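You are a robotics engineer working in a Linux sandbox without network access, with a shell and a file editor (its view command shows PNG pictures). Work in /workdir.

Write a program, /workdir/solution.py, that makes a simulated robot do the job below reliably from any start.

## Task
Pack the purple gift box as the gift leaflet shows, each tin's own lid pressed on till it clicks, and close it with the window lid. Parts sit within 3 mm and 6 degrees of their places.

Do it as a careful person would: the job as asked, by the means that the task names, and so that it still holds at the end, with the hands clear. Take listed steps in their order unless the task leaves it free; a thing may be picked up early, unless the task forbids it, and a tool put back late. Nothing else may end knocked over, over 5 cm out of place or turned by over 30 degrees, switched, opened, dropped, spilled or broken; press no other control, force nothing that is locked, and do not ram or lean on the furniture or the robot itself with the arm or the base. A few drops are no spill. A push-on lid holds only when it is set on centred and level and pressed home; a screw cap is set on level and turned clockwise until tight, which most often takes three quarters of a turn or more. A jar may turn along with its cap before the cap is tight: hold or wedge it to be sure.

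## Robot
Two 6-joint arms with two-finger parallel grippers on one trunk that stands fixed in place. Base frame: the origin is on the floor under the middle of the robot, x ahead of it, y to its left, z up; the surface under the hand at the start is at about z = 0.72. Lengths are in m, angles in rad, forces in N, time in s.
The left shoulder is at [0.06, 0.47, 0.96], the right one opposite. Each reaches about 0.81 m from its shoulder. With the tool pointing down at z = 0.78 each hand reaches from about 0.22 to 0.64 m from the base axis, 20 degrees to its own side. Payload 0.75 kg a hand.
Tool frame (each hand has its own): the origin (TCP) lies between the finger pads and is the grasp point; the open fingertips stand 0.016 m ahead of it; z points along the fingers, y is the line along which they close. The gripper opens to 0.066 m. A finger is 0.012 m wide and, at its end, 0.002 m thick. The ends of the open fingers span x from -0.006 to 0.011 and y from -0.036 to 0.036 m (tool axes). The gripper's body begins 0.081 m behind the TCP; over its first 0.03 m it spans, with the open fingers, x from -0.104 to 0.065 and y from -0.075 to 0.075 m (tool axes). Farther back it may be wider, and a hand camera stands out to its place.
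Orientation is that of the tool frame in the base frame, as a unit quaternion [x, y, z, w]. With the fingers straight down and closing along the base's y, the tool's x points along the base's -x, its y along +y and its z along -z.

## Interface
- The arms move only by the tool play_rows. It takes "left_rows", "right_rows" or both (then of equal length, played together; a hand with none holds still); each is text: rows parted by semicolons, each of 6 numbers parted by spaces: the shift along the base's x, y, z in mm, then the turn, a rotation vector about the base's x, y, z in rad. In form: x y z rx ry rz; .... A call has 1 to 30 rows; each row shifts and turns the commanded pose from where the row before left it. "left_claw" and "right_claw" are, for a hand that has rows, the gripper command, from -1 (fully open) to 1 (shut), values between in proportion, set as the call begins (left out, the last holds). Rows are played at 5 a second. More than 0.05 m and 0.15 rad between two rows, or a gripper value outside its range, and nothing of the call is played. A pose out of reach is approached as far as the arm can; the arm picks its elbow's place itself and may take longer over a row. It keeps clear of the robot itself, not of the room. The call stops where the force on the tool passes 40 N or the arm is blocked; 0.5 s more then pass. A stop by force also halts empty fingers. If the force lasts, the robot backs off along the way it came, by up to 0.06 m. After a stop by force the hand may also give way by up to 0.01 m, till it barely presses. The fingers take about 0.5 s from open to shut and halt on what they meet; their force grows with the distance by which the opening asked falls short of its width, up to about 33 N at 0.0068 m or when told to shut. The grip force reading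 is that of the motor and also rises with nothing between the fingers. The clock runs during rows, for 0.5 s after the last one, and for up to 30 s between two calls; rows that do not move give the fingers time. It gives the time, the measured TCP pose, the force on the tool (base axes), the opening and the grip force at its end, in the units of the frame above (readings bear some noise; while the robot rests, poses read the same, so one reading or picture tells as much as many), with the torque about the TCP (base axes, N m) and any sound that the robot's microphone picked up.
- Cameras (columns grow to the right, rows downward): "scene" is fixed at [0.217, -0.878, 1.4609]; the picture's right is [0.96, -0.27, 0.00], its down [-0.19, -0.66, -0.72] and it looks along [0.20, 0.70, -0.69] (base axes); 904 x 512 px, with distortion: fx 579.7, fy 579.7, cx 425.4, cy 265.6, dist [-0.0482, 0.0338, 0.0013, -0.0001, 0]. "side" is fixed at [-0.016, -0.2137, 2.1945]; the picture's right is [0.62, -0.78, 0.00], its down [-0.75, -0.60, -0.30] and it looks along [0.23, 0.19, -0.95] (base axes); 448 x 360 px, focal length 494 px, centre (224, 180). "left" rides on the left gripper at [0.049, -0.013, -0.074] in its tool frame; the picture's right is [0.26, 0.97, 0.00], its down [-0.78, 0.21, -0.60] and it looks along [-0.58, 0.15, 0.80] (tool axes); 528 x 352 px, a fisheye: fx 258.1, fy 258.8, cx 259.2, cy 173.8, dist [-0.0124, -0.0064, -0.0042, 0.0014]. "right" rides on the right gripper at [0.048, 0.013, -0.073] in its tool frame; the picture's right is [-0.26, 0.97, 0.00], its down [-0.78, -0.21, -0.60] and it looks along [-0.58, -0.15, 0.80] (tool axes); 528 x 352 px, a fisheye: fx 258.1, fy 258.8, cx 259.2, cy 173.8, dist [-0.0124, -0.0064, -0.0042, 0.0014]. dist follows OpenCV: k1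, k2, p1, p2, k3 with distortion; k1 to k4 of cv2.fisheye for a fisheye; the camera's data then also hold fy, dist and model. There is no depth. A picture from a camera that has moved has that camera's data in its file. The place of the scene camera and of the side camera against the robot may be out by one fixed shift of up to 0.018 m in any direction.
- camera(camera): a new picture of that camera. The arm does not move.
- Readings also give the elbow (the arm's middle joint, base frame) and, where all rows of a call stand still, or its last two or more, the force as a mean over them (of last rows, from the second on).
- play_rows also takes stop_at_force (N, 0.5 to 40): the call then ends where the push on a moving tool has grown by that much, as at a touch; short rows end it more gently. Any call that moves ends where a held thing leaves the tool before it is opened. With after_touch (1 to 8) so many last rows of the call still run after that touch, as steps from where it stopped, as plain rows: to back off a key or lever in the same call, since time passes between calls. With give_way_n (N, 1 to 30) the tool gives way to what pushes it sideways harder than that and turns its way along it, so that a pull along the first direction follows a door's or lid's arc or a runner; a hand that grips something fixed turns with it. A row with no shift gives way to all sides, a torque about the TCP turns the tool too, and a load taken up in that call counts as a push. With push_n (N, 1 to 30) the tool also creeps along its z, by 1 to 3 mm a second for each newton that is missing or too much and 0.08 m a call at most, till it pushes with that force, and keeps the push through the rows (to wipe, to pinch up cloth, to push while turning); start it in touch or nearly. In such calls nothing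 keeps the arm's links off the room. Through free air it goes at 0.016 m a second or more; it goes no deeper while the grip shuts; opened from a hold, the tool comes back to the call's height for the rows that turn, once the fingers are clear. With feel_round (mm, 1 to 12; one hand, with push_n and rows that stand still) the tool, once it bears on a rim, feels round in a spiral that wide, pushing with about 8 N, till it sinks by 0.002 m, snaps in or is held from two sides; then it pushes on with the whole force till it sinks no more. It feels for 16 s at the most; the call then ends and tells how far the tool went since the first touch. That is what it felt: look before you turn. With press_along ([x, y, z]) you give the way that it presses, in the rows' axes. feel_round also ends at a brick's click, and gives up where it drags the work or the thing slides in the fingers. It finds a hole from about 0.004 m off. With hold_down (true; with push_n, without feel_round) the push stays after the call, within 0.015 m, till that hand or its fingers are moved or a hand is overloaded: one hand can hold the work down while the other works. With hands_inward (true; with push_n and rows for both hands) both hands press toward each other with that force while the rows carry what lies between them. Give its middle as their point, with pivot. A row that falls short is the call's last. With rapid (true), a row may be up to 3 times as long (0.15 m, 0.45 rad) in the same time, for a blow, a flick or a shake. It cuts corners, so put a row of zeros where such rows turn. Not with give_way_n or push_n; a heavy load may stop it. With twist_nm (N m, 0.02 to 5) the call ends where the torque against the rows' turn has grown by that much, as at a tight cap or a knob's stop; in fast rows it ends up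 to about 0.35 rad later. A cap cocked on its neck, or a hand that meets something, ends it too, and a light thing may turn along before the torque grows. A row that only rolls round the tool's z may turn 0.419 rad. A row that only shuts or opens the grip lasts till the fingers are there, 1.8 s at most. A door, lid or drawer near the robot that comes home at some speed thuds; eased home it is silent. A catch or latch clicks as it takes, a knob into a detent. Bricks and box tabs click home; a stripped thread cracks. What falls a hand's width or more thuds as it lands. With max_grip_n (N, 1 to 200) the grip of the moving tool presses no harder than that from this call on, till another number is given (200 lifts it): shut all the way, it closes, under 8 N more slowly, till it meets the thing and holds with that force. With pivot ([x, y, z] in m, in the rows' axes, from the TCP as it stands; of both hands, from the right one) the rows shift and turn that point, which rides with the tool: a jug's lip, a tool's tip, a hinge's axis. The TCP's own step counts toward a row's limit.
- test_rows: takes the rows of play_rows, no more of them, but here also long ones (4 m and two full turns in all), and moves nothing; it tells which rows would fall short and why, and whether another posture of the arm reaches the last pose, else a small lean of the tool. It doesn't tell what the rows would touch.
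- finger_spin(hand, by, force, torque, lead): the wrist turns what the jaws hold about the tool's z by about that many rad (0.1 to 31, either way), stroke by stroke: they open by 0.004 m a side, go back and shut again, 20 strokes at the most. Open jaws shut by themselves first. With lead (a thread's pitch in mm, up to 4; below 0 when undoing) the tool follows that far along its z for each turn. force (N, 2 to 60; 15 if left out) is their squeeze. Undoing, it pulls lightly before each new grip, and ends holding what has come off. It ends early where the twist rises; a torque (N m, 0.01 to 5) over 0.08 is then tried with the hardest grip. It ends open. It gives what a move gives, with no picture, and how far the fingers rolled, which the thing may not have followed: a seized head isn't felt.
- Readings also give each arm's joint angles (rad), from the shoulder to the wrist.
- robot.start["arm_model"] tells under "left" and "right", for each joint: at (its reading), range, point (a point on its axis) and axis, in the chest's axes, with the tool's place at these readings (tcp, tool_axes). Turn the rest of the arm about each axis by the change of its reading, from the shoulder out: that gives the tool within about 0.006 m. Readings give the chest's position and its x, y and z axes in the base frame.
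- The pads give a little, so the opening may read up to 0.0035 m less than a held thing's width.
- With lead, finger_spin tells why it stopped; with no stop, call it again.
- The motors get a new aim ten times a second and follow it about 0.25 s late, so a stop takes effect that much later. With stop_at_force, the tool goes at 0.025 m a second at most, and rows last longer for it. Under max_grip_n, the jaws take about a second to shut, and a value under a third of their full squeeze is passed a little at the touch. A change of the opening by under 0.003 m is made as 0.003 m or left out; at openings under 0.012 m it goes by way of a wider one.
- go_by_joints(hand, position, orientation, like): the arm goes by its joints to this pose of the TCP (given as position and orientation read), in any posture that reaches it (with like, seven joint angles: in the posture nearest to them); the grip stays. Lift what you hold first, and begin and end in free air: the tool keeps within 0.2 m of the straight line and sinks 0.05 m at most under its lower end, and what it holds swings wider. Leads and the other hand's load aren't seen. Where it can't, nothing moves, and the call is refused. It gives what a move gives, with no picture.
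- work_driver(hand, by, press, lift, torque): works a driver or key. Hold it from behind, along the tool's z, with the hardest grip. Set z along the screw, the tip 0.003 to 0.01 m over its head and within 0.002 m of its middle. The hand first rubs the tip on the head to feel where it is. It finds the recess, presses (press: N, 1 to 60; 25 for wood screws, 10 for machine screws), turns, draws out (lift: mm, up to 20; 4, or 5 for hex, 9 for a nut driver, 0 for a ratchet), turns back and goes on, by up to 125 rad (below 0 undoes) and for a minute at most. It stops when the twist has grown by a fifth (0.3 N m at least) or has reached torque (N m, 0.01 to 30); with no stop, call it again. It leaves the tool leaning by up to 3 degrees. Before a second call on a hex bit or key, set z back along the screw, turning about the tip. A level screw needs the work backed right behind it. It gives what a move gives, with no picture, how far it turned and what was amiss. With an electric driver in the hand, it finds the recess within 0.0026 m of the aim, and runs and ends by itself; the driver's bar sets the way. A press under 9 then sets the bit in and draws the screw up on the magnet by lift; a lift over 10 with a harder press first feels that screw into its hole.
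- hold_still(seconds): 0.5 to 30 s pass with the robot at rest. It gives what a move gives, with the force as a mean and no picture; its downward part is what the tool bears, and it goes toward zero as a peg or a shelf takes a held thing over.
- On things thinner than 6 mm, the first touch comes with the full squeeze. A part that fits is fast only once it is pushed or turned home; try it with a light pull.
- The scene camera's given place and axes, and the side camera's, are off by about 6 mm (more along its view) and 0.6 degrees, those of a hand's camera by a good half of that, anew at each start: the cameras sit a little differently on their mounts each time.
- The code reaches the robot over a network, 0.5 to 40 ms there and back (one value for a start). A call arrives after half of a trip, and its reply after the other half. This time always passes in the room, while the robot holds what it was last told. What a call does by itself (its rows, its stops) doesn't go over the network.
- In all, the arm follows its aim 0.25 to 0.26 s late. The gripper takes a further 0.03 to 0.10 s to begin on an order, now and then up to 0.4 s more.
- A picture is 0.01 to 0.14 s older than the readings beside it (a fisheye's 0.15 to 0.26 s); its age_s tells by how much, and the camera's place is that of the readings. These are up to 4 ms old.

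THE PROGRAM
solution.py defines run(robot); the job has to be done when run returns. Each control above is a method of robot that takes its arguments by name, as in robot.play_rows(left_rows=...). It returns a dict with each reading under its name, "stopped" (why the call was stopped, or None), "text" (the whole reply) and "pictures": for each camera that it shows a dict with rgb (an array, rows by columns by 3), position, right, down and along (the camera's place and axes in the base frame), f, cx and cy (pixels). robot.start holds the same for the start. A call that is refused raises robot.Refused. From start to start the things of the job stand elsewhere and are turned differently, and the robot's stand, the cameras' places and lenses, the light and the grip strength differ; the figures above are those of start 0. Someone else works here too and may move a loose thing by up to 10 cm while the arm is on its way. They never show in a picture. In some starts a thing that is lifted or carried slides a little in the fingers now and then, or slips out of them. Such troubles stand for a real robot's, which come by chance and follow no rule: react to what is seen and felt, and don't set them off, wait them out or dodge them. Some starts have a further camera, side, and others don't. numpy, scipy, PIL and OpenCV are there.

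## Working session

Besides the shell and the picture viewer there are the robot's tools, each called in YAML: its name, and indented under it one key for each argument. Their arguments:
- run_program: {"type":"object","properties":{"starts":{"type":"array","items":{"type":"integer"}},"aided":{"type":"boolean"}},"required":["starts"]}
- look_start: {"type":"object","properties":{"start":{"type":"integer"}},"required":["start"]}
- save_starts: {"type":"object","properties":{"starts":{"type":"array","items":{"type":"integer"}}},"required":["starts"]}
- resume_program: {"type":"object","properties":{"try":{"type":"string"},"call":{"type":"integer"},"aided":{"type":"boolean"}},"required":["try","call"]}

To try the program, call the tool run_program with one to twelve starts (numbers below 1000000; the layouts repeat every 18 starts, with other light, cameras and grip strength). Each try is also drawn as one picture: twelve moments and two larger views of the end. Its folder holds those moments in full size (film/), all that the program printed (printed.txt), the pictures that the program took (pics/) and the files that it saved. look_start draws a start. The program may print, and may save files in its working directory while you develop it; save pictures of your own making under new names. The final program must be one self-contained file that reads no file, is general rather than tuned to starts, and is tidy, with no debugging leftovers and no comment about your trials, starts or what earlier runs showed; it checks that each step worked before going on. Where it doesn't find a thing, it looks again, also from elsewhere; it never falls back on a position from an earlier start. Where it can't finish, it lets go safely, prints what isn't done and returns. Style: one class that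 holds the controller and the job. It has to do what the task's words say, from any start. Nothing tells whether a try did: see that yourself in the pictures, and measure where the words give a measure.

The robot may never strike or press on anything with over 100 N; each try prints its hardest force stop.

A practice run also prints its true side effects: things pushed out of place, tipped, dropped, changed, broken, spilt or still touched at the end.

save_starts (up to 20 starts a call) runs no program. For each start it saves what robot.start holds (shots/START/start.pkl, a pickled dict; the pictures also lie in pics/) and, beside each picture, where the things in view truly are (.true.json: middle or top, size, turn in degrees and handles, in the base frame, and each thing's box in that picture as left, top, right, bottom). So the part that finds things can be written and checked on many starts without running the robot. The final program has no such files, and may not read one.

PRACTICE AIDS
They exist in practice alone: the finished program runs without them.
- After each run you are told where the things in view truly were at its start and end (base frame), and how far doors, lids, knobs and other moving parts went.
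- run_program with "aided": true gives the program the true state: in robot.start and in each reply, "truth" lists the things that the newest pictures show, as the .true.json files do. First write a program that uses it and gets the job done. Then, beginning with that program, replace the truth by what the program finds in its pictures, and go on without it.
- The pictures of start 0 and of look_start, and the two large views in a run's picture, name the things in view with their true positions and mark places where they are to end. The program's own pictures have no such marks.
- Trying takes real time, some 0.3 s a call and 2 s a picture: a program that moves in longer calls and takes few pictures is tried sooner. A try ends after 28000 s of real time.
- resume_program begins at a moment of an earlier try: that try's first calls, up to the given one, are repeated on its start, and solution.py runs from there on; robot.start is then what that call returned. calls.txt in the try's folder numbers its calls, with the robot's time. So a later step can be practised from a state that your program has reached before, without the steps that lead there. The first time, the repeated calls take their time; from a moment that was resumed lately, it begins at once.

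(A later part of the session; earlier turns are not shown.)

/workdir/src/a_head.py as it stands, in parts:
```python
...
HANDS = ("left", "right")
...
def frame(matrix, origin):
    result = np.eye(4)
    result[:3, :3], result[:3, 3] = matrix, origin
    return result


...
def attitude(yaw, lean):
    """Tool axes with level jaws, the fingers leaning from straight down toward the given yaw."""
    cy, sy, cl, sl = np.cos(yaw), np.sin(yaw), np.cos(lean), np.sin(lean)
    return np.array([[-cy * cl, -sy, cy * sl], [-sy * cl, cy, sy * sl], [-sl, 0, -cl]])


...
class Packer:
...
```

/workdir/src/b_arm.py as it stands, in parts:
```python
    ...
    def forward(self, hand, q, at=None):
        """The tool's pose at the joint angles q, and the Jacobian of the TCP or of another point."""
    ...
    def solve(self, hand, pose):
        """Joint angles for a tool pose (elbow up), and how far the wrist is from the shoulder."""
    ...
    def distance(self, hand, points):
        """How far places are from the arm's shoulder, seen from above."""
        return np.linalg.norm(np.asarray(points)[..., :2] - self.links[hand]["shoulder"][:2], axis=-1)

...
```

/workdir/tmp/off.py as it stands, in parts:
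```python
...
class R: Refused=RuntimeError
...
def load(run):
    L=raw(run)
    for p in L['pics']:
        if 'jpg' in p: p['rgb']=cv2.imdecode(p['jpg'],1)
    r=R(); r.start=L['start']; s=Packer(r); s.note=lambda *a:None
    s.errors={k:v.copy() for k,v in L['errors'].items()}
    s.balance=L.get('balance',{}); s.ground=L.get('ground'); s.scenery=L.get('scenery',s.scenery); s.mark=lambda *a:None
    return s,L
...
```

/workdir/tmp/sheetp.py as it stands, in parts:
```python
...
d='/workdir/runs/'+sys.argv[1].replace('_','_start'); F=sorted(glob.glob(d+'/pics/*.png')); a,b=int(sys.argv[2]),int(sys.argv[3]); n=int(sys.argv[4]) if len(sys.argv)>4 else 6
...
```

run_program:
  starts: [141,142,143,153,154,155,156,157,158,144]

```text
start 141: the program ran to its end; ended at 982 s after 683 calls; force stops 0; side effects: none; picture: runs/027_start141/film.png
truly, at the start (base frame, m): purple gift box middle [0.442, -0.105, 0.73], turned -174.0 degrees; gold gift candle middle [0.475, -0.49, 0.745], turned -151.0 degrees; black gift candle middle [0.351, -0.52, 0.739], turned 143.0 degrees; silver gift candle middle [0.563, -0.461, 0.745], turned -94.0 degrees; red tea light cup middle [0.288, 0.329, 0.733], turned 141.0 degrees; tea light refill middle [0.391, 0.302, 0.74], turned 0.0 degrees; red tea light cup middle [0.314, 0.252, 0.734], turned -165.0 degrees; tea light refill middle [0.454, 0.149, 0.74], turned -62.0 degrees; red tea light cup middle [0.282, 0.158, 0.732], turned -139.0 degrees; tea light refill middle [0.391, 0.16, 0.74], turned 0.0 degrees; red tea light cup middle [0.36, 0.072, 0.734], turned 42.0 degrees; tea light refill middle [0.461, 0.048, 0.737], turned 68.0 degrees; pink wax melt middle [0.443, -0.283, 0.735], turned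 148.0 degrees; green wax melt middle [0.387, -0.245, 0.734], turned 167.0 degrees; orange wax melt middle [0.543, -0.306, 0.735], turned -41.0 degrees; blue match tube middle [0.328, -0.27, 0.747], turned -7.0 degrees
truly, at the end (base frame, m): purple gift box middle [0.348, -0.048, 0.73], turned 172.0 degrees; gold gift candle middle [0.411, -0.1, 0.744], turned -115.0 degrees; black gift candle middle [0.343, -0.091, 0.744], turned -171.0 degrees; silver gift candle middle [0.273, -0.084, 0.744], turned -94.0 degrees; red tea light cup middle [0.274, -0.026, 0.733], turned -110.0 degrees; tea light refill middle [0.274, -0.025, 0.742], turned 14.0 degrees; red tea light cup middle [0.325, -0.033, 0.733], turned -147.0 degrees; tea light refill middle [0.325, -0.033, 0.742], turned -86.0 degrees; red tea light cup middle [0.375, -0.04, 0.733], turned 99.0 degrees; tea light refill middle [0.376, -0.04, 0.742], turned -1.0 degrees; red tea light cup middle [0.426, -0.046, 0.733], turned 3.0 degrees; tea light refill middle [0.427, -0.046, 0.742], turned 71.0 degrees; pink wax melt middle [0.431, -0.002, 0.734], turned 178.0 degrees; green wax melt middle [0.38, 0.003, 0.734], turned -131.0 degrees; orange wax melt middle [0.33, 0.011, 0.734], turned 5.0 degrees; blue match tube middle [0.28, 0.017, 0.746], turned 36.0 degrees
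The box is packed and closed.

start 142: the program ran to its end; ended at 873 s after 407 calls; force stops 0; side effects: none; picture: runs/027_start142/film.png
truly, at the start (base frame, m): purple gift box middle [0.597, -0.106, 0.73], turned 164.0 degrees; gold gift candle middle [0.572, -0.461, 0.745], turned 172.0 degrees; black gift candle middle [0.488, -0.484, 0.745], turned 98.0 degrees; silver gift candle middle [0.676, -0.459, 0.745], turned -93.0 degrees; red tea light cup middle [0.422, 0.302, 0.734], turned 0.0 degrees; tea light refill middle [0.491, 0.302, 0.74], turned 0.0 degrees; red tea light cup middle [0.39, 0.226, 0.733], turned 68.0 degrees; tea light refill middle [0.491, 0.231, 0.74], turned 0.0 degrees; red tea light cup middle [0.422, 0.16, 0.734], turned 0.0 degrees; tea light refill middle [0.491, 0.16, 0.74], turned 0.0 degrees; red tea light cup middle [0.422, 0.089, 0.734], turned 0.0 degrees; tea light refill middle [0.491, 0.089, 0.74], turned 0.0 degrees; pink wax melt middle [0.568, -0.266, 0.735], turned -13.0 degrees; green wax melt middle [0.508, -0.279, 0.735], turned -3.0 degrees; orange wax melt middle [0.706, -0.274, 0.735], turned -88.0 degrees; blue match tube middle [0.443, -0.316, 0.747], turned 121.0 degrees
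truly, at the end (base frame, m): purple gift box middle [0.46, -0.038, 0.73], turned 178.0 degrees; gold gift candle middle [0.572, -0.461, 0.745], turned 172.0 degrees; black gift candle middle [0.488, -0.484, 0.745], turned 98.0 degrees; silver gift candle middle [0.676, -0.459, 0.745], turned -93.0 degrees; red tea light cup middle [0.422, 0.301, 0.734], turned 0.0 degrees; tea light refill middle [0.491, 0.301, 0.74], turned 0.0 degrees; red tea light cup middle [0.39, 0.226, 0.733], turned 68.0 degrees; tea light refill middle [0.491, 0.23, 0.74], turned 0.0 degrees; red tea light cup middle [0.444, 0.095, 0.734], turned 44.0 degrees; tea light refill middle [0.509, 0.17, 0.74], turned 11.0 degrees; red tea light cup middle [0.538, -0.029, 0.733], turned -18.0 degrees; tea light refill middle [0.491, 0.088, 0.74], turned 0.0 degrees; pink wax melt middle [0.568, -0.266, 0.735], turned -13.0 degrees; green wax melt middle [0.508, -0.279, 0.735], turned -3.0 degrees; orange wax melt middle [0.706, -0.274, 0.735], turned -88.0 degrees; blue match tube middle [0.443, -0.316, 0.747], turned 121.0 degrees
Mishap: the fingers missed the red cup
Mishap: the fingers missed the red cup
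Mishap: the fingers missed the red cup
Mishap: the fingers missed the red cup
Mishap: the fingers missed the red cup
Mishap: the fingers missed the red cup
Mishap: the fingers missed the red cup
Mishap: the red cup isn't where it was
Stopped: the red cup isn't where it was. Not done: red cup, red cup, red cup, refill, refill, refill, refill, pink melt, green melt, orange melt, blue tube, gold tin, black tin, silver tin, gold lid, black lid, silver lid, window lid.

start 143: the program ran to its end; ended at 938 s after 669 calls; force stops 0; side effects: none; picture: runs/027_start143/film.png
truly, at the start (base frame, m): purple gift box middle [0.449, 0.003, 0.73], turned -87.0 degrees; gold gift candle middle [0.493, -0.345, 0.745], turned -90.0 degrees; black gift candle middle [0.4, -0.367, 0.745], turned -159.0 degrees; silver gift candle middle [0.608, -0.374, 0.745], turned 177.0 degrees; red tea light cup middle [0.299, 0.411, 0.734], turned -152.0 degrees; tea light refill middle [0.384, 0.396, 0.74], turned -1.0 degrees; red tea light cup middle [0.313, 0.326, 0.734], turned -1.0 degrees; tea light refill middle [0.382, 0.325, 0.74], turned -1.0 degrees; red tea light cup middle [0.312, 0.255, 0.734], turned -1.0 degrees; tea light refill middle [0.381, 0.254, 0.74], turned -1.0 degrees; red tea light cup middle [0.291, 0.159, 0.734], turned 82.0 degrees; tea light refill middle [0.457, 0.193, 0.74], turned 53.0 degrees; pink wax melt middle [0.464, -0.167, 0.735], turned -113.0 degrees; green wax melt middle [0.402, -0.175, 0.735], turned 0.0 degrees; orange wax melt middle [0.614, -0.22, 0.735], turned 174.0 degrees; blue match tube middle [0.328, -0.345, 0.747], turned -90.0 degrees
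truly, at the end (base frame, m): purple gift box middle [0.34, -0.023, 0.73], turned -87.0 degrees; gold gift candle middle [0.38, 0.048, 0.744], turned -65.0 degrees; black gift candle middle [0.384, -0.02, 0.744], turned -140.0 degrees; silver gift candle middle [0.388, -0.088, 0.744], turned -152.0 degrees; red tea light cup middle [0.332, -0.1, 0.733], turned -113.0 degrees; tea light refill middle [0.332, -0.099, 0.742], turned -8.0 degrees; red tea light cup middle [0.329, -0.048, 0.733], turned -34.0 degrees; tea light refill middle [0.329, -0.049, 0.742], turned -35.0 degrees; red tea light cup middle [0.326, 0.002, 0.733], turned -21.0 degrees; tea light refill middle [0.326, 0.002, 0.742], turned -30.0 degrees; red tea light cup middle [0.323, 0.053, 0.733], turned 77.0 degrees; tea light refill middle [0.323, 0.053, 0.742], turned 56.0 degrees; pink wax melt middle [0.279, 0.05, 0.734], turned -139.0 degrees; green wax melt middle [0.282, -0.001, 0.734], turned -23.0 degrees; orange wax melt middle [0.285, -0.051, 0.734], turned 157.0 degrees; blue match tube middle [0.289, -0.103, 0.746], turned -79.0 degrees
The box is packed and closed.

start 153: the program ran to its end; ended at 957 s after 665 calls; force stops 0; side effects: none; picture: runs/027_start153/film.png
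truly, at the start (base frame, m): purple gift box middle [0.414, -0.091, 0.73], turned -6.0 degrees; gold gift candle middle [0.445, -0.498, 0.744], turned 111.0 degrees; black gift candle middle [0.359, -0.448, 0.745], turned -105.0 degrees; silver gift candle middle [0.58, -0.445, 0.745], turned -90.0 degrees; red tea light cup middle [0.294, 0.29, 0.734], turned -159.0 degrees; tea light refill middle [0.391, 0.302, 0.74], turned 0.0 degrees; red tea light cup middle [0.322, 0.231, 0.734], turned 0.0 degrees; tea light refill middle [0.391, 0.231, 0.74], turned 0.0 degrees; red tea light cup middle [0.315, 0.153, 0.734], turned -51.0 degrees; tea light refill middle [0.391, 0.16, 0.74], turned 0.0 degrees; red tea light cup middle [0.322, 0.089, 0.734], turned 0.0 degrees; tea light refill middle [0.435, 0.065, 0.74], turned -83.0 degrees; pink wax melt middle [0.451, -0.28, 0.735], turned -94.0 degrees; green wax melt middle [0.402, -0.275, 0.735], turned 0.0 degrees; orange wax melt middle [0.701, -0.401, 0.73], turned -6.0 degrees; blue match tube middle [0.352, -0.268, 0.747], turned -173.0 degrees
truly, at the end (base frame, m): purple gift box middle [0.346, -0.037, 0.73], turned -5.0 degrees; gold gift candle middle [0.281, 0.013, 0.744], turned -178.0 degrees; black gift candle middle [0.35, 0.007, 0.744], turned -77.0 degrees; silver gift candle middle [0.418, 0.0, 0.744], turned -61.0 degrees; red tea light cup middle [0.422, -0.055, 0.733], turned -32.0 degrees; tea light refill middle [0.421, -0.055, 0.742], turned 52.0 degrees; red tea light cup middle [0.37, -0.051, 0.733], turned 53.0 degrees; tea light refill middle [0.37, -0.051, 0.742], turned 25.0 degrees; red tea light cup middle [0.32, -0.047, 0.733], turned -55.0 degrees; tea light refill middle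 [0.321, -0.048, 0.742], turned -19.0 degrees; red tea light cup middle [0.269, -0.043, 0.733], turned 41.0 degrees; tea light refill middle [0.269, -0.043, 0.742], turned -44.0 degrees; pink wax melt middle [0.265, -0.087, 0.734], turned -31.0 degrees; green wax melt middle [0.316, -0.091, 0.734], turned 26.0 degrees; orange wax melt middle [0.367, -0.096, 0.734], turned 64.0 degrees; blue match tube middle [0.417, -0.099, 0.746], turned -162.0 degrees
The box is packed and closed.

start 154: the program ran to its end; ended at 966 s after 670 calls; force stops 0; side effects: none; picture: runs/027_start154/film.png
truly, at the start (base frame, m): purple gift box middle [0.438, -0.002, 0.73], turned -9.0 degrees; gold gift candle middle [0.493, -0.345, 0.745], turned -90.0 degrees; black gift candle middle [0.41, -0.402, 0.743], turned 174.0 degrees; silver gift candle middle [0.594, -0.403, 0.743], turned -151.0 degrees; red tea light cup middle [0.294, 0.419, 0.734], turned 116.0 degrees; tea light refill middle [0.391, 0.402, 0.74], turned 0.0 degrees; red tea light cup middle [0.298, 0.35, 0.734], turned -87.0 degrees; tea light refill middle [0.391, 0.331, 0.74], turned 0.0 degrees; red tea light cup middle [0.322, 0.26, 0.734], turned 0.0 degrees; tea light refill middle [0.391, 0.26, 0.74], turned 0.0 degrees; red tea light cup middle [0.29, 0.151, 0.732], turned -63.0 degrees; tea light refill middle [0.532, 0.152, 0.738], turned -15.0 degrees; pink wax melt middle [0.491, -0.175, 0.735], turned 0.0 degrees; green wax melt middle [0.436, -0.176, 0.735], turned -115.0 degrees; orange wax melt middle [0.68, -0.254, 0.73], turned -123.0 degrees; blue match tube middle [0.336, -0.376, 0.747], turned 177.0 degrees
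truly, at the end (base frame, m): purple gift box middle [0.361, -0.031, 0.73], turned -3.0 degrees; gold gift candle middle [0.294, 0.016, 0.744], turned -27.0 degrees; black gift candle middle [0.364, 0.014, 0.744], turned -147.0 degrees; silver gift candle middle [0.432, 0.009, 0.744], turned -95.0 degrees; red tea light cup middle [0.437, -0.046, 0.733], turned -37.0 degrees; tea light refill middle [0.437, -0.046, 0.742], turned 30.0 degrees; red tea light cup middle [0.386, -0.044, 0.733], turned 149.0 degrees; tea light refill middle [0.385, -0.044, 0.742], turned -29.0 degrees; red tea light cup middle [0.336, -0.042, 0.733], turned -22.0 degrees; tea light refill middle [0.284, -0.038, 0.742], turned 22.0 degrees; red tea light cup middle [0.285, -0.039, 0.733], turned -66.0 degrees; tea light refill middle [0.336, -0.041, 0.742], turned -80.0 degrees; pink wax melt middle [0.283, -0.084, 0.734], turned 50.0 degrees; green wax melt middle [0.334, -0.085, 0.734], turned -103.0 degrees; orange wax melt middle [0.384, -0.087, 0.734], turned -58.0 degrees; blue match tube middle [0.435, -0.09, 0.746], turned -156.0 degrees
The box is packed and closed.

start 155: the program ran to its end; ended at 1124 s after 784 calls; force stops 0; side effects: none; picture: runs/027_start155/film.png
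truly, at the start (base frame, m): purple gift box middle [0.554, -0.098, 0.73], turned -86.0 degrees; gold gift candle middle [0.523, -0.538, 0.739], turned 69.0 degrees; black gift candle middle [0.506, -0.445, 0.745], turned -90.0 degrees; silver gift candle middle [0.679, -0.477, 0.745], turned -174.0 degrees; red tea light cup middle [0.418, 0.321, 0.734], turned 0.0 degrees; tea light refill middle [0.482, 0.333, 0.74], turned -137.0 degrees; red tea light cup middle [0.418, 0.25, 0.734], turned 0.0 degrees; tea light refill middle [0.514, 0.24, 0.74], turned -21.0 degrees; red tea light cup middle [0.384, 0.168, 0.732], turned 148.0 degrees; tea light refill middle [0.487, 0.179, 0.74], turned 0.0 degrees; red tea light cup middle [0.389, 0.05, 0.728], turned 96.0 degrees; tea light refill middle [0.49, 0.085, 0.74], turned -52.0 degrees; pink wax melt middle [0.58, -0.268, 0.735], turned -7.0 degrees; green wax melt middle [0.527, -0.281, 0.735], turned 154.0 degrees; orange wax melt middle [0.694, -0.192, 0.73], turned -126.0 degrees; blue match tube middle [0.44, -0.424, 0.747], turned 97.0 degrees
truly, at the end (base frame, m): purple gift box middle [0.428, -0.08, 0.73], turned -86.0 degrees; gold gift candle middle [0.467, -0.009, 0.744], turned 107.0 degrees; black gift candle middle [0.473, -0.077, 0.744], turned -71.0 degrees; silver gift candle middle [0.477, -0.145, 0.744], turned -152.0 degrees; red tea light cup middle [0.422, -0.158, 0.733], turned 56.0 degrees; tea light refill middle [0.422, -0.158, 0.742], turned -174.0 degrees; red tea light cup middle [0.418, -0.106, 0.733], turned -104.0 degrees; tea light refill middle [0.418, -0.106, 0.742], turned -53.0 degrees; red tea light cup middle [0.414, -0.055, 0.733], turned 5.0 degrees; tea light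 refill middle [0.415, -0.055, 0.742], turned -24.0 degrees; red tea light cup middle [0.411, -0.005, 0.733], turned 87.0 degrees; tea light refill middle [0.411, -0.005, 0.742], turned -63.0 degrees; pink wax melt middle [0.367, -0.009, 0.734], turned -25.0 degrees; green wax melt middle [0.371, -0.059, 0.734], turned 173.0 degrees; orange wax melt middle [0.375, -0.11, 0.734], turned 14.0 degrees; blue match tube middle [0.379, -0.161, 0.746], turned 131.0 degrees
The box is packed and closed.

start 156: the program ran to its end; ended at 928 s after 660 calls; force stops 0; side effects: none; picture: runs/027_start156/film.png
truly, at the start (base frame, m): purple gift box middle [0.52, 0.0, 0.73], turned -90.0 degrees; gold gift candle middle [0.508, -0.43, 0.739], turned 85.0 degrees; black gift candle middle [0.422, -0.444, 0.739], turned -82.0 degrees; silver gift candle middle [0.659, -0.334, 0.745], turned -129.0 degrees; red tea light cup middle [0.361, 0.422, 0.734], turned 121.0 degrees; tea light refill middle [0.453, 0.432, 0.74], turned 147.0 degrees; red tea light cup middle [0.357, 0.329, 0.734], turned 5.0 degrees; tea light refill middle [0.485, 0.346, 0.74], turned -83.0 degrees; red tea light cup middle [0.363, 0.259, 0.734], turned 5.0 degrees; tea light refill middle [0.431, 0.264, 0.74], turned 5.0 degrees; red tea light cup middle [0.388, 0.166, 0.734], turned -159.0 degrees; tea light refill middle [0.474, 0.16, 0.738], turned -117.0 degrees; pink wax melt middle [0.541, -0.175, 0.735], turned 0.0 degrees; green wax melt middle [0.439, -0.157, 0.735], turned 47.0 degrees; orange wax melt middle [0.59, -0.147, 0.735], turned 65.0 degrees; blue match tube middle [0.38, -0.364, 0.747], turned 28.0 degrees
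truly, at the end (base frame, m): purple gift box middle [0.371, 0.018, 0.73], turned -89.0 degrees; gold gift candle middle [0.414, 0.088, 0.744], turned 161.0 degrees; black gift candle middle [0.415, 0.019, 0.744], turned -44.0 degrees; silver gift candle middle [0.415, -0.05, 0.744], turned -96.0 degrees; red tea light cup middle [0.36, -0.059, 0.733], turned 134.0 degrees; tea light refill middle [0.361, -0.059, 0.742], turned 95.0 degrees; red tea light cup middle [0.36, -0.008, 0.733], turned -24.0 degrees; tea light refill middle [0.359, -0.009, 0.742], turned -127.0 degrees; red tea light cup middle [0.359, 0.043, 0.733], turned -16.0 degrees; tea light refill middle [0.359, 0.043, 0.742], turned -21.0 degrees; red tea light cup middle [0.358, 0.094, 0.733], turned -170.0 degrees; tea light refill middle [0.358, 0.093, 0.742], turned -175.0 degrees; pink wax melt middle [0.314, 0.093, 0.734], turned 0.0 degrees; green wax melt middle [0.314, 0.042, 0.734], turned 50.0 degrees; orange wax melt middle [0.316, -0.009, 0.734], turned 67.0 degrees; blue match tube middle [0.317, -0.06, 0.746], turned 61.0 degrees
Mishap: the left arm stopped: stopped in row 9 (left hand): the held thing left the tool; the commanded pose is now the measured one
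The box is packed and closed.

start 157: the program ran to its end; ended at 940 s after 648 calls; force stops 0; side effects: none; picture: runs/027_start157/film.png
truly, at the start (base frame, m): purple gift box middle [0.461, 0.012, 0.73], turned 30.0 degrees; gold gift candle middle [0.443, -0.345, 0.745], turned -90.0 degrees; black gift candle middle [0.383, -0.434, 0.739], turned -75.0 degrees; silver gift candle middle [0.554, -0.341, 0.745], turned -164.0 degrees; red tea light cup middle [0.27, 0.433, 0.734], turned -79.0 degrees; tea light refill middle [0.341, 0.402, 0.74], turned 0.0 degrees; red tea light cup middle [0.272, 0.331, 0.734], turned 0.0 degrees; tea light refill middle [0.341, 0.331, 0.74], turned 0.0 degrees; red tea light cup middle [0.272, 0.26, 0.734], turned 0.0 degrees; tea light refill middle [0.341, 0.26, 0.74], turned 0.0 degrees; red tea light cup middle [0.265, 0.165, 0.734], turned -155.0 degrees; tea light refill middle [0.341, 0.189, 0.74], turned 0.0 degrees; pink wax melt middle [0.441, -0.175, 0.735], turned 0.0 degrees; green wax melt middle [0.37, -0.174, 0.735], turned 150.0 degrees; orange wax melt middle [0.555, -0.165, 0.735], turned 87.0 degrees; blue match tube middle [0.292, -0.4, 0.744], turned 61.0 degrees
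truly, at the end (base frame, m): purple gift box middle [0.336, 0.003, 0.73], turned 32.0 degrees; gold gift candle middle [0.255, 0.003, 0.744], turned -121.0 degrees; black gift candle middle [0.312, 0.04, 0.744], turned -30.0 degrees; silver gift candle middle [0.372, 0.076, 0.744], turned -131.0 degrees; red tea light cup middle [0.408, 0.032, 0.733], turned 137.0 degrees; tea light refill middle [0.408, 0.032, 0.742], turned -1.0 degrees; red tea light cup middle [0.364, 0.006, 0.733], turned -21.0 degrees; tea light refill middle [0.365, 0.006, 0.742], turned -28.0 degrees; red tea light cup middle [0.321, -0.02, 0.733], turned -100.0 degrees; tea light refill middle [0.321, -0.02, 0.742], turned -25.0 degrees; red tea light cup middle [0.277, -0.048, 0.733], turned -160.0 degrees; tea light refill middle [0.276, -0.047, 0.742], turned -50.0 degrees; pink wax melt middle [0.301, -0.085, 0.734], turned 48.0 degrees; green wax melt middle [0.344, -0.058, 0.734], turned -172.0 degrees; orange wax melt middle [0.387, -0.031, 0.734], turned 141.0 degrees; blue match tube middle [0.43, -0.005, 0.746], turned -41.0 degrees
The box is packed and closed.

start 158: the program ran to its end; ended at 980 s after 692 calls; force stops 0; side effects: none; picture: runs/027_start158/film.png
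truly, at the start (base frame, m): purple gift box middle [0.497, -0.039, 0.73], turned -178.0 degrees; gold gift candle middle [0.51, -0.447, 0.744], turned -138.0 degrees; black gift candle middle [0.426, -0.469, 0.739], turned -179.0 degrees; silver gift candle middle [0.63, -0.395, 0.745], turned -90.0 degrees; red tea light cup middle [0.37, 0.373, 0.734], turned 32.0 degrees; tea light refill middle [0.429, 0.343, 0.74], turned 3.0 degrees; red tea light cup middle [0.364, 0.269, 0.734], turned 3.0 degrees; tea light refill middle [0.433, 0.272, 0.74], turned 3.0 degrees; red tea light cup middle [0.368, 0.198, 0.734], turned 3.0 degrees; tea light refill middle [0.437, 0.201, 0.74], turned 3.0 degrees; red tea light cup middle [0.35, 0.134, 0.734], turned -78.0 degrees; tea light refill middle [0.449, 0.097, 0.739], turned 104.0 degrees; pink wax melt middle [0.541, -0.225, 0.735], turned 0.0 degrees; green wax melt middle [0.44, -0.212, 0.735], turned -171.0 degrees; orange wax melt middle [0.666, -0.17, 0.73], turned 160.0 degrees; blue match tube middle [0.378, -0.395, 0.747], turned -90.0 degrees
truly, at the end (base frame, m): purple gift box middle [0.411, -0.015, 0.73], turned -177.0 degrees; gold gift candle middle [0.482, -0.056, 0.744], turned -104.0 degrees; black gift candle middle [0.414, -0.058, 0.744], turned 180.0 degrees; silver gift candle middle [0.344, -0.063, 0.744], turned -49.0 degrees; red tea light cup middle [0.334, -0.008, 0.733], turned 5.0 degrees; tea light refill middle [0.334, -0.008, 0.742], turned -15.0 degrees; red tea light cup middle [0.385, -0.004, 0.733], turned -16.0 degrees; tea light refill middle [0.386, -0.005, 0.742], turned -37.0 degrees; red tea light cup middle [0.436, -0.002, 0.733], turned -8.0 degrees; tea light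 refill middle [0.435, -0.002, 0.742], turned -15.0 degrees; red tea light cup middle [0.487, 0.001, 0.733], turned -40.0 degrees; tea light refill middle [0.486, 0.0, 0.742], turned 112.0 degrees; pink wax melt middle [0.484, 0.045, 0.734], turned 47.0 degrees; green wax melt middle [0.433, 0.042, 0.734], turned -115.0 degrees; orange wax melt middle [0.384, 0.04, 0.734], turned -144.0 degrees; blue match tube middle [0.333, 0.037, 0.746], turned -42.0 degrees
Mishap: the right arm stopped: stopped in row 6 (right hand): the held thing left the tool; the commanded pose is now the measured one
The box is packed and closed.

start 144: the program ran to its end; ended at 928 s after 674 calls; force stops 0; side effects: none; picture: runs/027_start144/film.png
truly, at the start (base frame, m): purple gift box middle [0.42, -0.05, 0.73], turned -90.0 degrees; gold gift candle middle [0.443, -0.395, 0.745], turned -90.0 degrees; black gift candle middle [0.319, -0.49, 0.739], turned -24.0 degrees; silver gift candle middle [0.548, -0.405, 0.745], turned 174.0 degrees; red tea light cup middle [0.244, 0.38, 0.734], turned 129.0 degrees; tea light refill middle [0.386, 0.367, 0.74], turned -26.0 degrees; red tea light cup middle [0.272, 0.281, 0.734], turned 0.0 degrees; tea light refill middle [0.359, 0.261, 0.74], turned 125.0 degrees; red tea light cup middle [0.316, 0.335, 0.734], turned -179.0 degrees; tea light refill middle [0.369, 0.161, 0.74], turned 92.0 degrees; red tea light cup middle [0.283, 0.139, 0.734], turned -111.0 degrees; tea light refill middle [0.369, 0.098, 0.737], turned 106.0 degrees; pink wax melt middle [0.441, -0.225, 0.735], turned 0.0 degrees; green wax melt middle [0.35, -0.199, 0.735], turned -180.0 degrees; orange wax melt middle [0.611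, -0.232, 0.73], turned 97.0 degrees; blue match tube middle [0.271, -0.274, 0.747], turned -26.0 degrees
truly, at the end (base frame, m): purple gift box middle [0.331, -0.034, 0.73], turned -102.0 degrees; gold gift candle middle [0.389, 0.025, 0.744], turned -71.0 degrees; black gift candle middle [0.375, -0.043, 0.744], turned 15.0 degrees; silver gift candle middle [0.36, -0.11, 0.744], turned -159.0 degrees; red tea light cup middle [0.303, -0.106, 0.733], turned 111.0 degrees; tea light refill middle [0.303, -0.107, 0.742], turned -129.0 degrees; red tea light cup middle [0.325, -0.007, 0.733], turned -50.0 degrees; tea light refill middle [0.315, -0.056, 0.742], turned 97.0 degrees; red tea light cup middle [0.314, -0.057, 0.733], turned -136.0 degrees; tea light refill middle [0.326, -0.007, 0.742], turned 79.0 degrees; red tea light cup middle [0.335, 0.043, 0.733], turned -106.0 degrees; tea light refill middle [0.336, 0.043, 0.742], turned 106.0 degrees; pink wax melt middle [0.293, 0.053, 0.734], turned -13.0 degrees; green wax melt middle [0.282, 0.003, 0.734], turned 162.0 degrees; orange wax melt middle [0.271, -0.047, 0.734], turned -51.0 degrees; blue match tube middle [0.26, -0.097, 0.746], turned -24.0 degrees
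The box is packed and closed.
```

View /workdir/runs/027_start142/film.png

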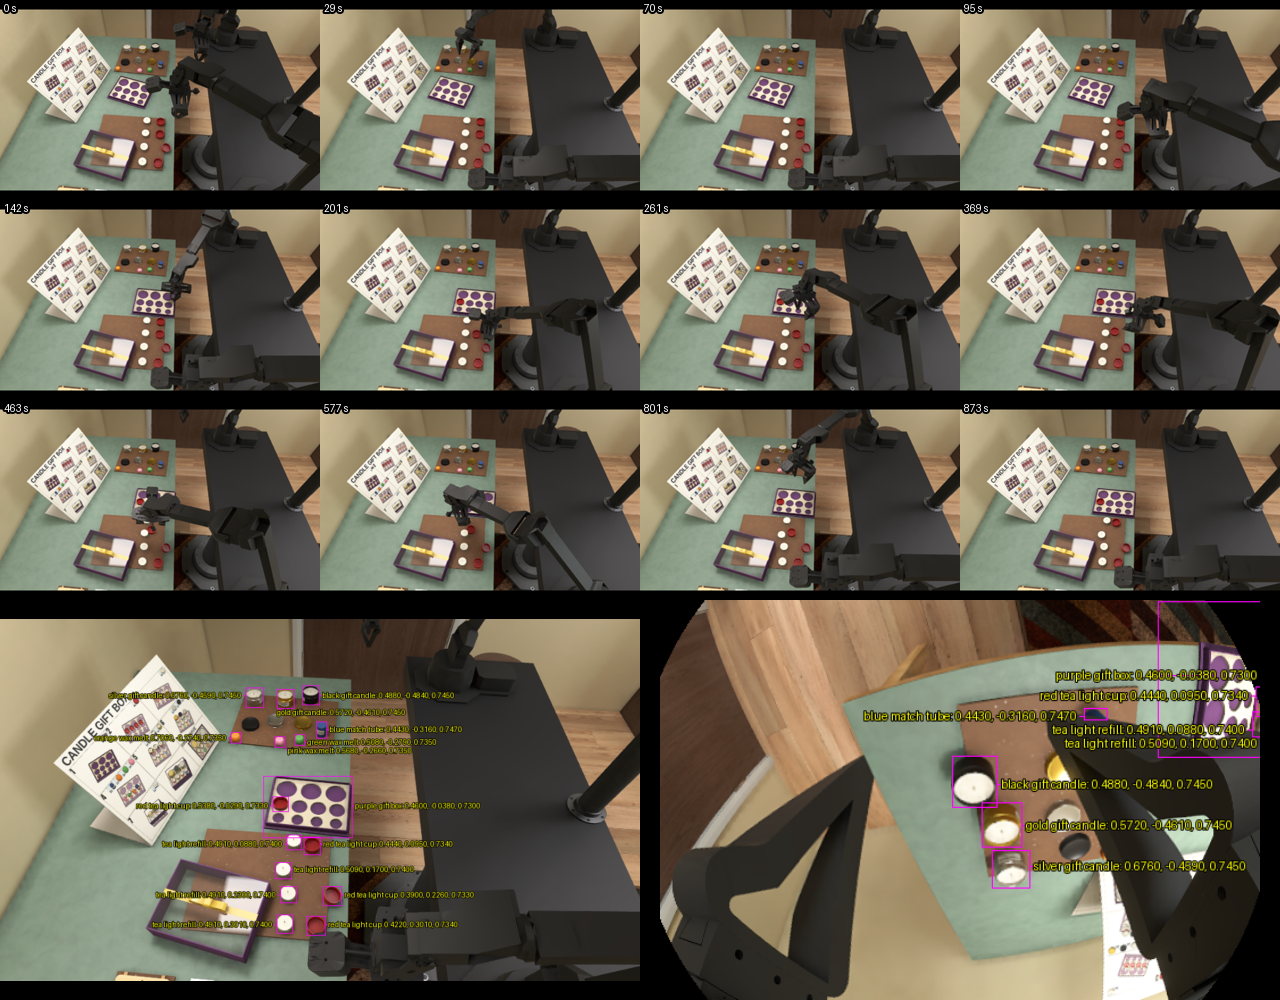

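```bash
cd /workdir; cat tmp/sheetp.py; ls runs/027_start142/pics | wc -l; ls runs/027_start142/pics | sed -n '1,4p;$p'; grep -n '' runs/027_start142/calls.txt | sed -n '150,200p' | cut -c1-170
```

```text
import sys,glob,cv2,numpy as np,os
d='/workdir/runs/'+sys.argv[1].replace('_','_start'); F=sorted(glob.glob(d+'/pics/*.png')); a,b=int(sys.argv[2]),int(sys.argv[3]); n=int(sys.argv[4]) if len(sys.argv)>4 else 6
print(len(F)); ims=[]
for k in range(a,min(b,len(F))):
    im=cv2.imread(F[k]); im=cv2.resize(im,(1500//n,1000//n),interpolation=cv2.INTER_AREA); cv2.putText(im,'%d %s'%(k,os.path.basename(F[k])[:3]),(3,16),0,0.5,(0,0,255),2); ims.append(im)
while len(ims)%n: ims.append(0*ims[0])
cv2.imwrite('/workdir/tmp/a.png',np.vstack([np.hstack(ims[i:i+n]) for i in range(0,len(ims),n)]))
290
000_left.json
000_left.png
000_right.json
000_right.png
452_left.png
150:150 233.5 s play_rows
151:151 233.5 s camera
152:152 236.9 s play_rows
153:153 237.0 s camera
154:154 247.5 s play_rows
155:155 247.6 s camera
156:156 254.4 s play_rows
157:157 261.0 s play_rows
158:158 264.5 s play_rows
159:159 264.6 s camera
160:160 271.2 s play_rows
161:161 272.5 s play_rows
162:162 272.6 s camera
163:163 276.9 s play_rows
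164:164 277.0 s camera
165:165 279.8 s play_rows
166:166 279.8 s camera
167:167 283.2 s play_rows
168:168 289.4 s play_rows
169:169 289.4 s camera
170:170 290.6 s play_rows
171:171 292.0 s play_rows
172:172 295.9 s play_rows
173:173 297.7 s play_rows
174:174 299.0 s play_rows
175:175 299.8 s go_by_joints
176:176 301.2 s play_rows
177:177 302.9 s play_rows
178:178 306.3 s play_rows
179:179 310.4 s play_rows
180:180 310.5 s camera
181:181 314.5 s play_rows
182:182 315.7 s play_rows
183:183 315.7 s camera
184:184 319.4 s play_rows
185:185 319.4 s camera
186:186 324.6 s play_rows
187:187 324.6 s camera
188:188 327.4 s play_rows
189:189 327.5 s camera
190:190 330.6 s play_rows
191:191 330.7 s camera
192:192 340.3 s play_rows
193:193 340.3 s camera
194:194 346.9 s play_rows
195:195 353.5 s play_rows
196:196 357.1 s play_rows
197:197 357.1 s camera
198:198 363.7 s play_rows
199:199 365.1 s play_rows
200:200 365.1 s camera
```

```bash
cd /workdir && python3 tmp/sheetp.py 027_142 58 88; cat runs/027_start142/pics/$(ls runs/027_start142/pics | grep json | sed -n 70p) | tr -d ' \n' | cut -c1-500; ls runs/027_start142/pics | grep png | cut -c1-3 | tr '\n' ' '
```

```text
145
{"position":[0.4101,0.2313,0.8339],"right":[0.8611,0.4917,-0.1293],"down":[0.3387,-0.3651,0.8672],"along":[0.3792,-0.7905,-0.4809],"f":258.1,"cx":259.2,"cy":173.8,"fy":258.8,"dist":[-0.0124,-0.0064,-0.0042,0.0014],"model":"fisheye","age_s":0.229}
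000 000 000 000 002 004 005 007 008 012 015 017 020 022 025 027 030 032 035 037 039 041 044 046 048 050 053 055 057 060 064 065 067 069 072 074 077 079 081 083 086 088 090 092 095 097 099 101 106 118 121 126 129 139 143 145 151 153 166 169 172 174 176 178 181 186 189 192 194 197 210 213 215 217 220 222 224 229 232 235 237 240 244 256 260 262 264 266 268 271 275 278 280 282 286 291 302 306 308 310 312 314 317 321 323 325 328 332 344 347 349 351 353 355 358 361 363 365 367 372 383 386 388 391 393 395 397 401 404 406 408 412 414 426 429 431 433 435 437 439 442 445 447 449 452 
```

View /workdir/tmp/a.png

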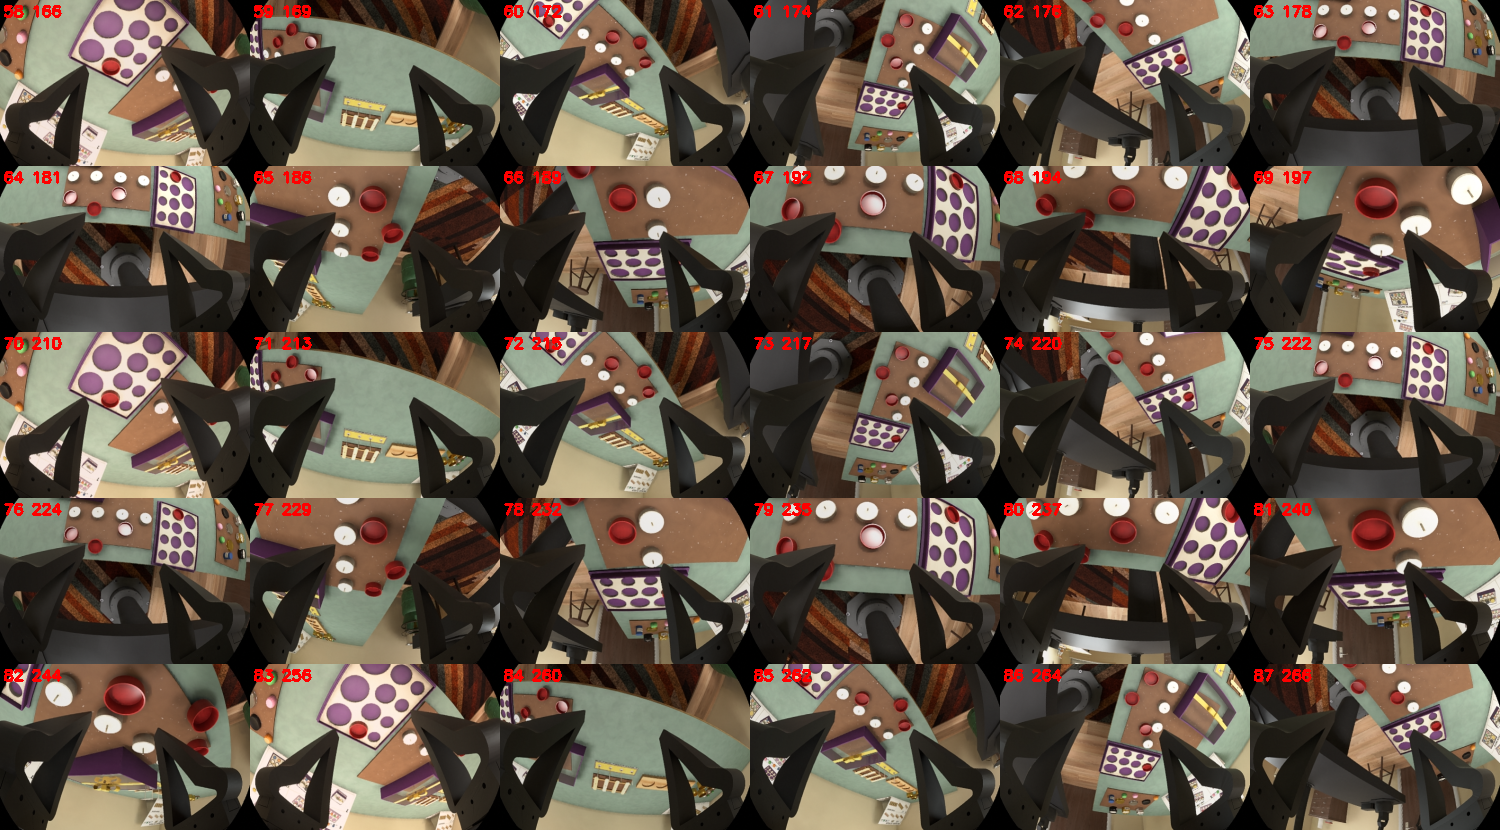

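```bash
cd /workdir && python3 tmp/sheetp.py 027_142 49 58 3; for k in 126 151 153 197 240 244; do python3 -c "
import json,glob;d=json.load(open(glob.glob('runs/027_start142/pics/${k}_*.json')[0]));print($k,d['position'],d['along'])"; done
```

```text
145
126 [0.3708, 0.0303, 0.8032] [0.5989, 0.6331, -0.4905]
151 [0.3486, 0.1579, 0.8385] [0.8574, 0.0872, -0.5073]
153 [0.3434, 0.159, 0.8366] [0.8581, 0.0755, -0.5078]
197 [0.4101, 0.2313, 0.8339] [0.3792, -0.7905, -0.4809]
240 [0.4535, 0.227, 0.8327] [-0.0636, -0.8898, -0.452]
244 [0.3857, 0.1043, 0.8405] [0.6496, 0.554, -0.5206]
```

View /workdir/tmp/a.png

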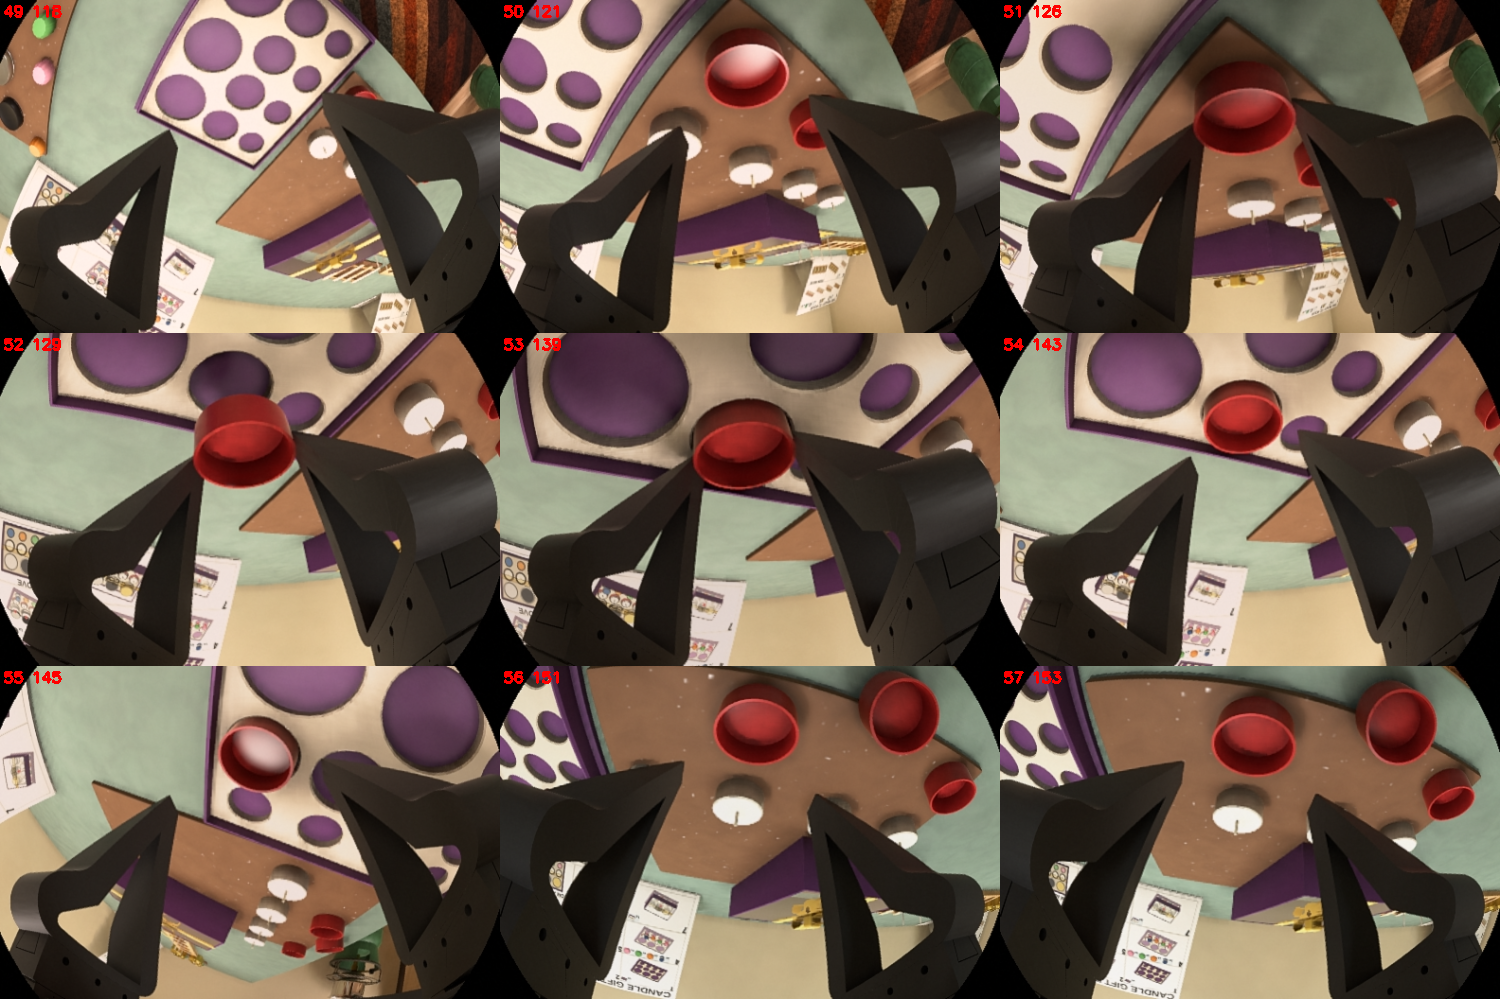

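```bash
cd /workdir && ls runs/027_start142/pics | grep png | sed -n '48,72p' | tr '\n' ' '; sed -n '108,142p' runs/027_start142/calls.txt | tr '\n' ';'; ls runs/027_start142
```

```text
101_left.png 106_right.png 118_right.png 121_right.png 126_right.png 129_right.png 139_right.png 143_right.png 145_right.png 151_left.png 153_left.png 166_right.png 169_left.png 172_left.png 174_left.png 176_left.png 178_left.png 181_left.png 186_left.png 189_left.png 192_left.png 194_left.png 197_left.png 210_right.png 213_left.png 108 164.6 s play_rows;109 167.2 s play_rows;110 167.2 s camera;111 169.0 s play_rows;112 170.2 s play_rows;113 171.1 s play_rows;114 172.1 s play_rows;115 173.0 s play_rows;116 174.0 s play_rows;117 174.9 s play_rows;118 175.9 s play_rows;119 175.9 s camera;120 177.5 s play_rows;121 179.3 s play_rows;122 179.3 s camera;123 182.3 s play_rows;124 182.4 s camera;125 184.4 s play_rows;126 188.8 s play_rows;127 189.7 s play_rows;128 193.9 s play_rows;129 193.9 s camera;130 194.9 s play_rows;131 195.0 s camera;132 196.4 s play_rows;133 197.7 s play_rows;134 201.5 s play_rows;135 204.1 s play_rows;136 205.5 s play_rows;137 206.3 s go_by_joints;138 207.4 s play_rows;139 209.2 s play_rows;140 212.8 s play_rows;141 216.7 s play_rows;142 216.8 s camera;calls.txt
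film
film.png
pics
printed.txt
solution.py
```

View /workdir/runs/027_start142/pics/153_left.png

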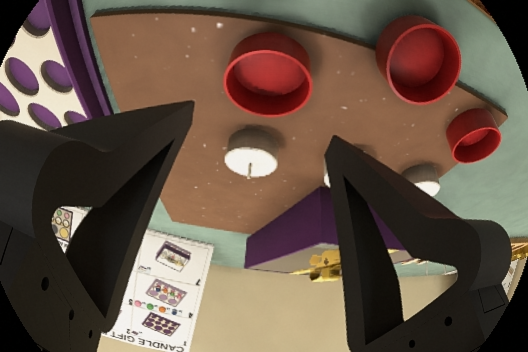

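```bash
cd /workdir/tmp && cat > q13.py <<'E'
from off import *
for f in sorted(glob.glob('/workdir/runs/02[2-9]_start*/log.pkl')+glob.glob('/workdir/runs/03*_start*/log.pkl'),key=lambda f:int(f.split('start')[1].split('/')[0])%18):
    L=pickle.load(open(f,'rb')); r=R(); r.start=L['start']; s=Packer(r); s.errors=L['errors']; C=L['cov']
    if C is None: continue
    n=int(f.split('start')[1].split('/')[0]); o='%3d L%2d'%(n,n%18)
    for i,h in enumerate(HANDS):
        S=[x for x in L['sightings'] if x['camera']==h]
        pose=frame(attitude(0,0),s.links[h]['shoulder']*[0,.5,0]+[.42,0,.75]); q=s.solve(h,pose)[0]; J=s.forward(h,q)[1]
        c=C[12*i:12*i+12,12*i:12*i+12]
        sd=np.sqrt(np.diag(J@c[:6,:6]@J.T))*1000
        o+=' | %d d%.2f tcp %s mnt %s'%(len(S),s.distance(h,np.r_[L['places'][0][:2],0]),sd[:3].round(1),(np.sqrt(np.diag(c))[6:9]*1000).round(1))
    print(o)
E
python3 q13.py; cat ../src/xx.py
```

```text
108 L 0 | 10 d0.64 tcp [0.4 0.3 0.3] mnt [0.4 0.3 0.3] | 10 d0.55 tcp [0.3 0.3 0.3] mnt [0.4 0.3 0.3]
109 L 1 | 10 d0.59 tcp [0.4 0.3 0.3] mnt [0.4 0.3 0.3] | 10 d0.60 tcp [0.3 0.3 0.3] mnt [0.4 0.3 0.3]
110 L 2 | 10 d0.60 tcp [0.4 0.3 0.3] mnt [0.4 0.3 0.3] | 10 d0.60 tcp [0.4 0.3 0.3] mnt [0.4 0.3 0.3]
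112 L 4 | 10 d0.67 tcp [0.5 0.3 0.3] mnt [0.4 0.3 0.3] | 10 d0.60 tcp [0.4 0.3 0.3] mnt [0.3 0.3 0.3]
 41 L 5 | 10 d0.60 tcp [0.4 0.3 0.3] mnt [0.3 0.3 0.3] | 10 d0.67 tcp [0.5 0.3 0.3] mnt [0.4 0.3 0.3]
114 L 6 | 10 d0.53 tcp [0.3 0.3 0.3] mnt [0.4 0.2 0.3] | 10 d0.64 tcp [0.4 0.3 0.3] mnt [0.4 0.3 0.3]
 44 L 8 | 10 d0.61 tcp [0.4 0.3 0.3] mnt [0.3 0.3 0.3] | 10 d0.63 tcp [0.4 0.3 0.3] mnt [0.4 0.3 0.3]
116 L 8 | 10 d0.61 tcp [0.4 0.3 0.3] mnt [0.3 0.3 0.3] | 10 d0.63 tcp [0.5 0.3 0.3] mnt [0.4 0.3 0.3]
117 L 9 | 10 d0.66 tcp [0.5 0.3 0.3] mnt [0.4 0.3 0.3] | 10 d0.52 tcp [0.3 0.3 0.2] mnt [0.3 0.2 0.2]
135 L 9 | 10 d0.66 tcp [0.4 0.3 0.3] mnt [0.4 0.3 0.3] | 10 d0.52 tcp [0.3 0.3 0.3] mnt [0.4 0.3 0.3]
136 L10 | 10 d0.60 tcp [0.3 0.3 0.2] mnt [0.4 0.3 0.3] | 10 d0.60 tcp [0.4 0.3 0.3] mnt [0.4 0.3 0.3]
 46 L10 | 10 d0.60 tcp [0.3 0.3 0.2] mnt [0.3 0.2 0.3] | 10 d0.60 tcp [0.4 0.3 0.3] mnt [0.4 0.3 0.3]
119 L11 | 10 d0.75 tcp [0.6 0.4 0.4] mnt [0.4 0.4 0.5] | 10 d0.63 tcp [0.4 0.4 0.3] mnt [0.4 0.3 0.3]
137 L11 | 10 d0.75 tcp [0.6 0.4 0.4] mnt [0.4 0.4 0.5] | 10 d0.63 tcp [0.4 0.4 0.3] mnt [0.4 0.3 0.3]
 48 L12 | 10 d0.66 tcp [0.4 0.4 0.3] mnt [0.4 0.3 0.3] | 10 d0.66 tcp [0.4 0.4 0.3] mnt [0.4 0.3 0.3]
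138 L12 | 10 d0.66 tcp [0.5 0.4 0.3] mnt [0.4 0.3 0.4] | 10 d0.66 tcp [0.4 0.4 0.3] mnt [0.4 0.3 0.3]
139 L13 | 10 d0.61 tcp [0.4 0.3 0.3] mnt [0.4 0.3 0.3] | 10 d0.63 tcp [0.4 0.3 0.3] mnt [0.4 0.2 0.3]
121 L13 | 10 d0.61 tcp [0.4 0.3 0.3] mnt [0.4 0.3 0.3] | 10 d0.63 tcp [0.4 0.3 0.3] mnt [0.4 0.3 0.3]
 31 L13 | 10 d0.61 tcp [0.4 0.3 0.3] mnt [0.3 0.3 0.3] | 10 d0.63 tcp [0.4 0.3 0.3] mnt [0.4 0.3 0.3]
140 L14 | 10 d0.67 tcp [0.5 0.3 0.3] mnt [0.4 0.3 0.4] | 10 d0.62 tcp [0.4 0.4 0.3] mnt [0.4 0.3 0.3]
 33 L15 | 10 d0.70 tcp [0.5 0.3 0.3] mnt [0.4 0.3 0.4] | 10 d0.52 tcp [0.3 0.3 0.3] mnt [0.4 0.3 0.3]
124 L16 | 5 d0.79 tcp [1.  0.8 0.8] mnt [0.7 1.1 1. ] | 10 d0.65 tcp [0.5 0.7 0.3] mnt [0.4 0.3 0.3]
 35 L17 | 10 d0.61 tcp [0.4 0.3 0.3] mnt [0.4 0.3 0.3] | 10 d0.62 tcp [0.4 0.3 0.3] mnt [0.3 0.2 0.3]
def job(s): s.work()
```

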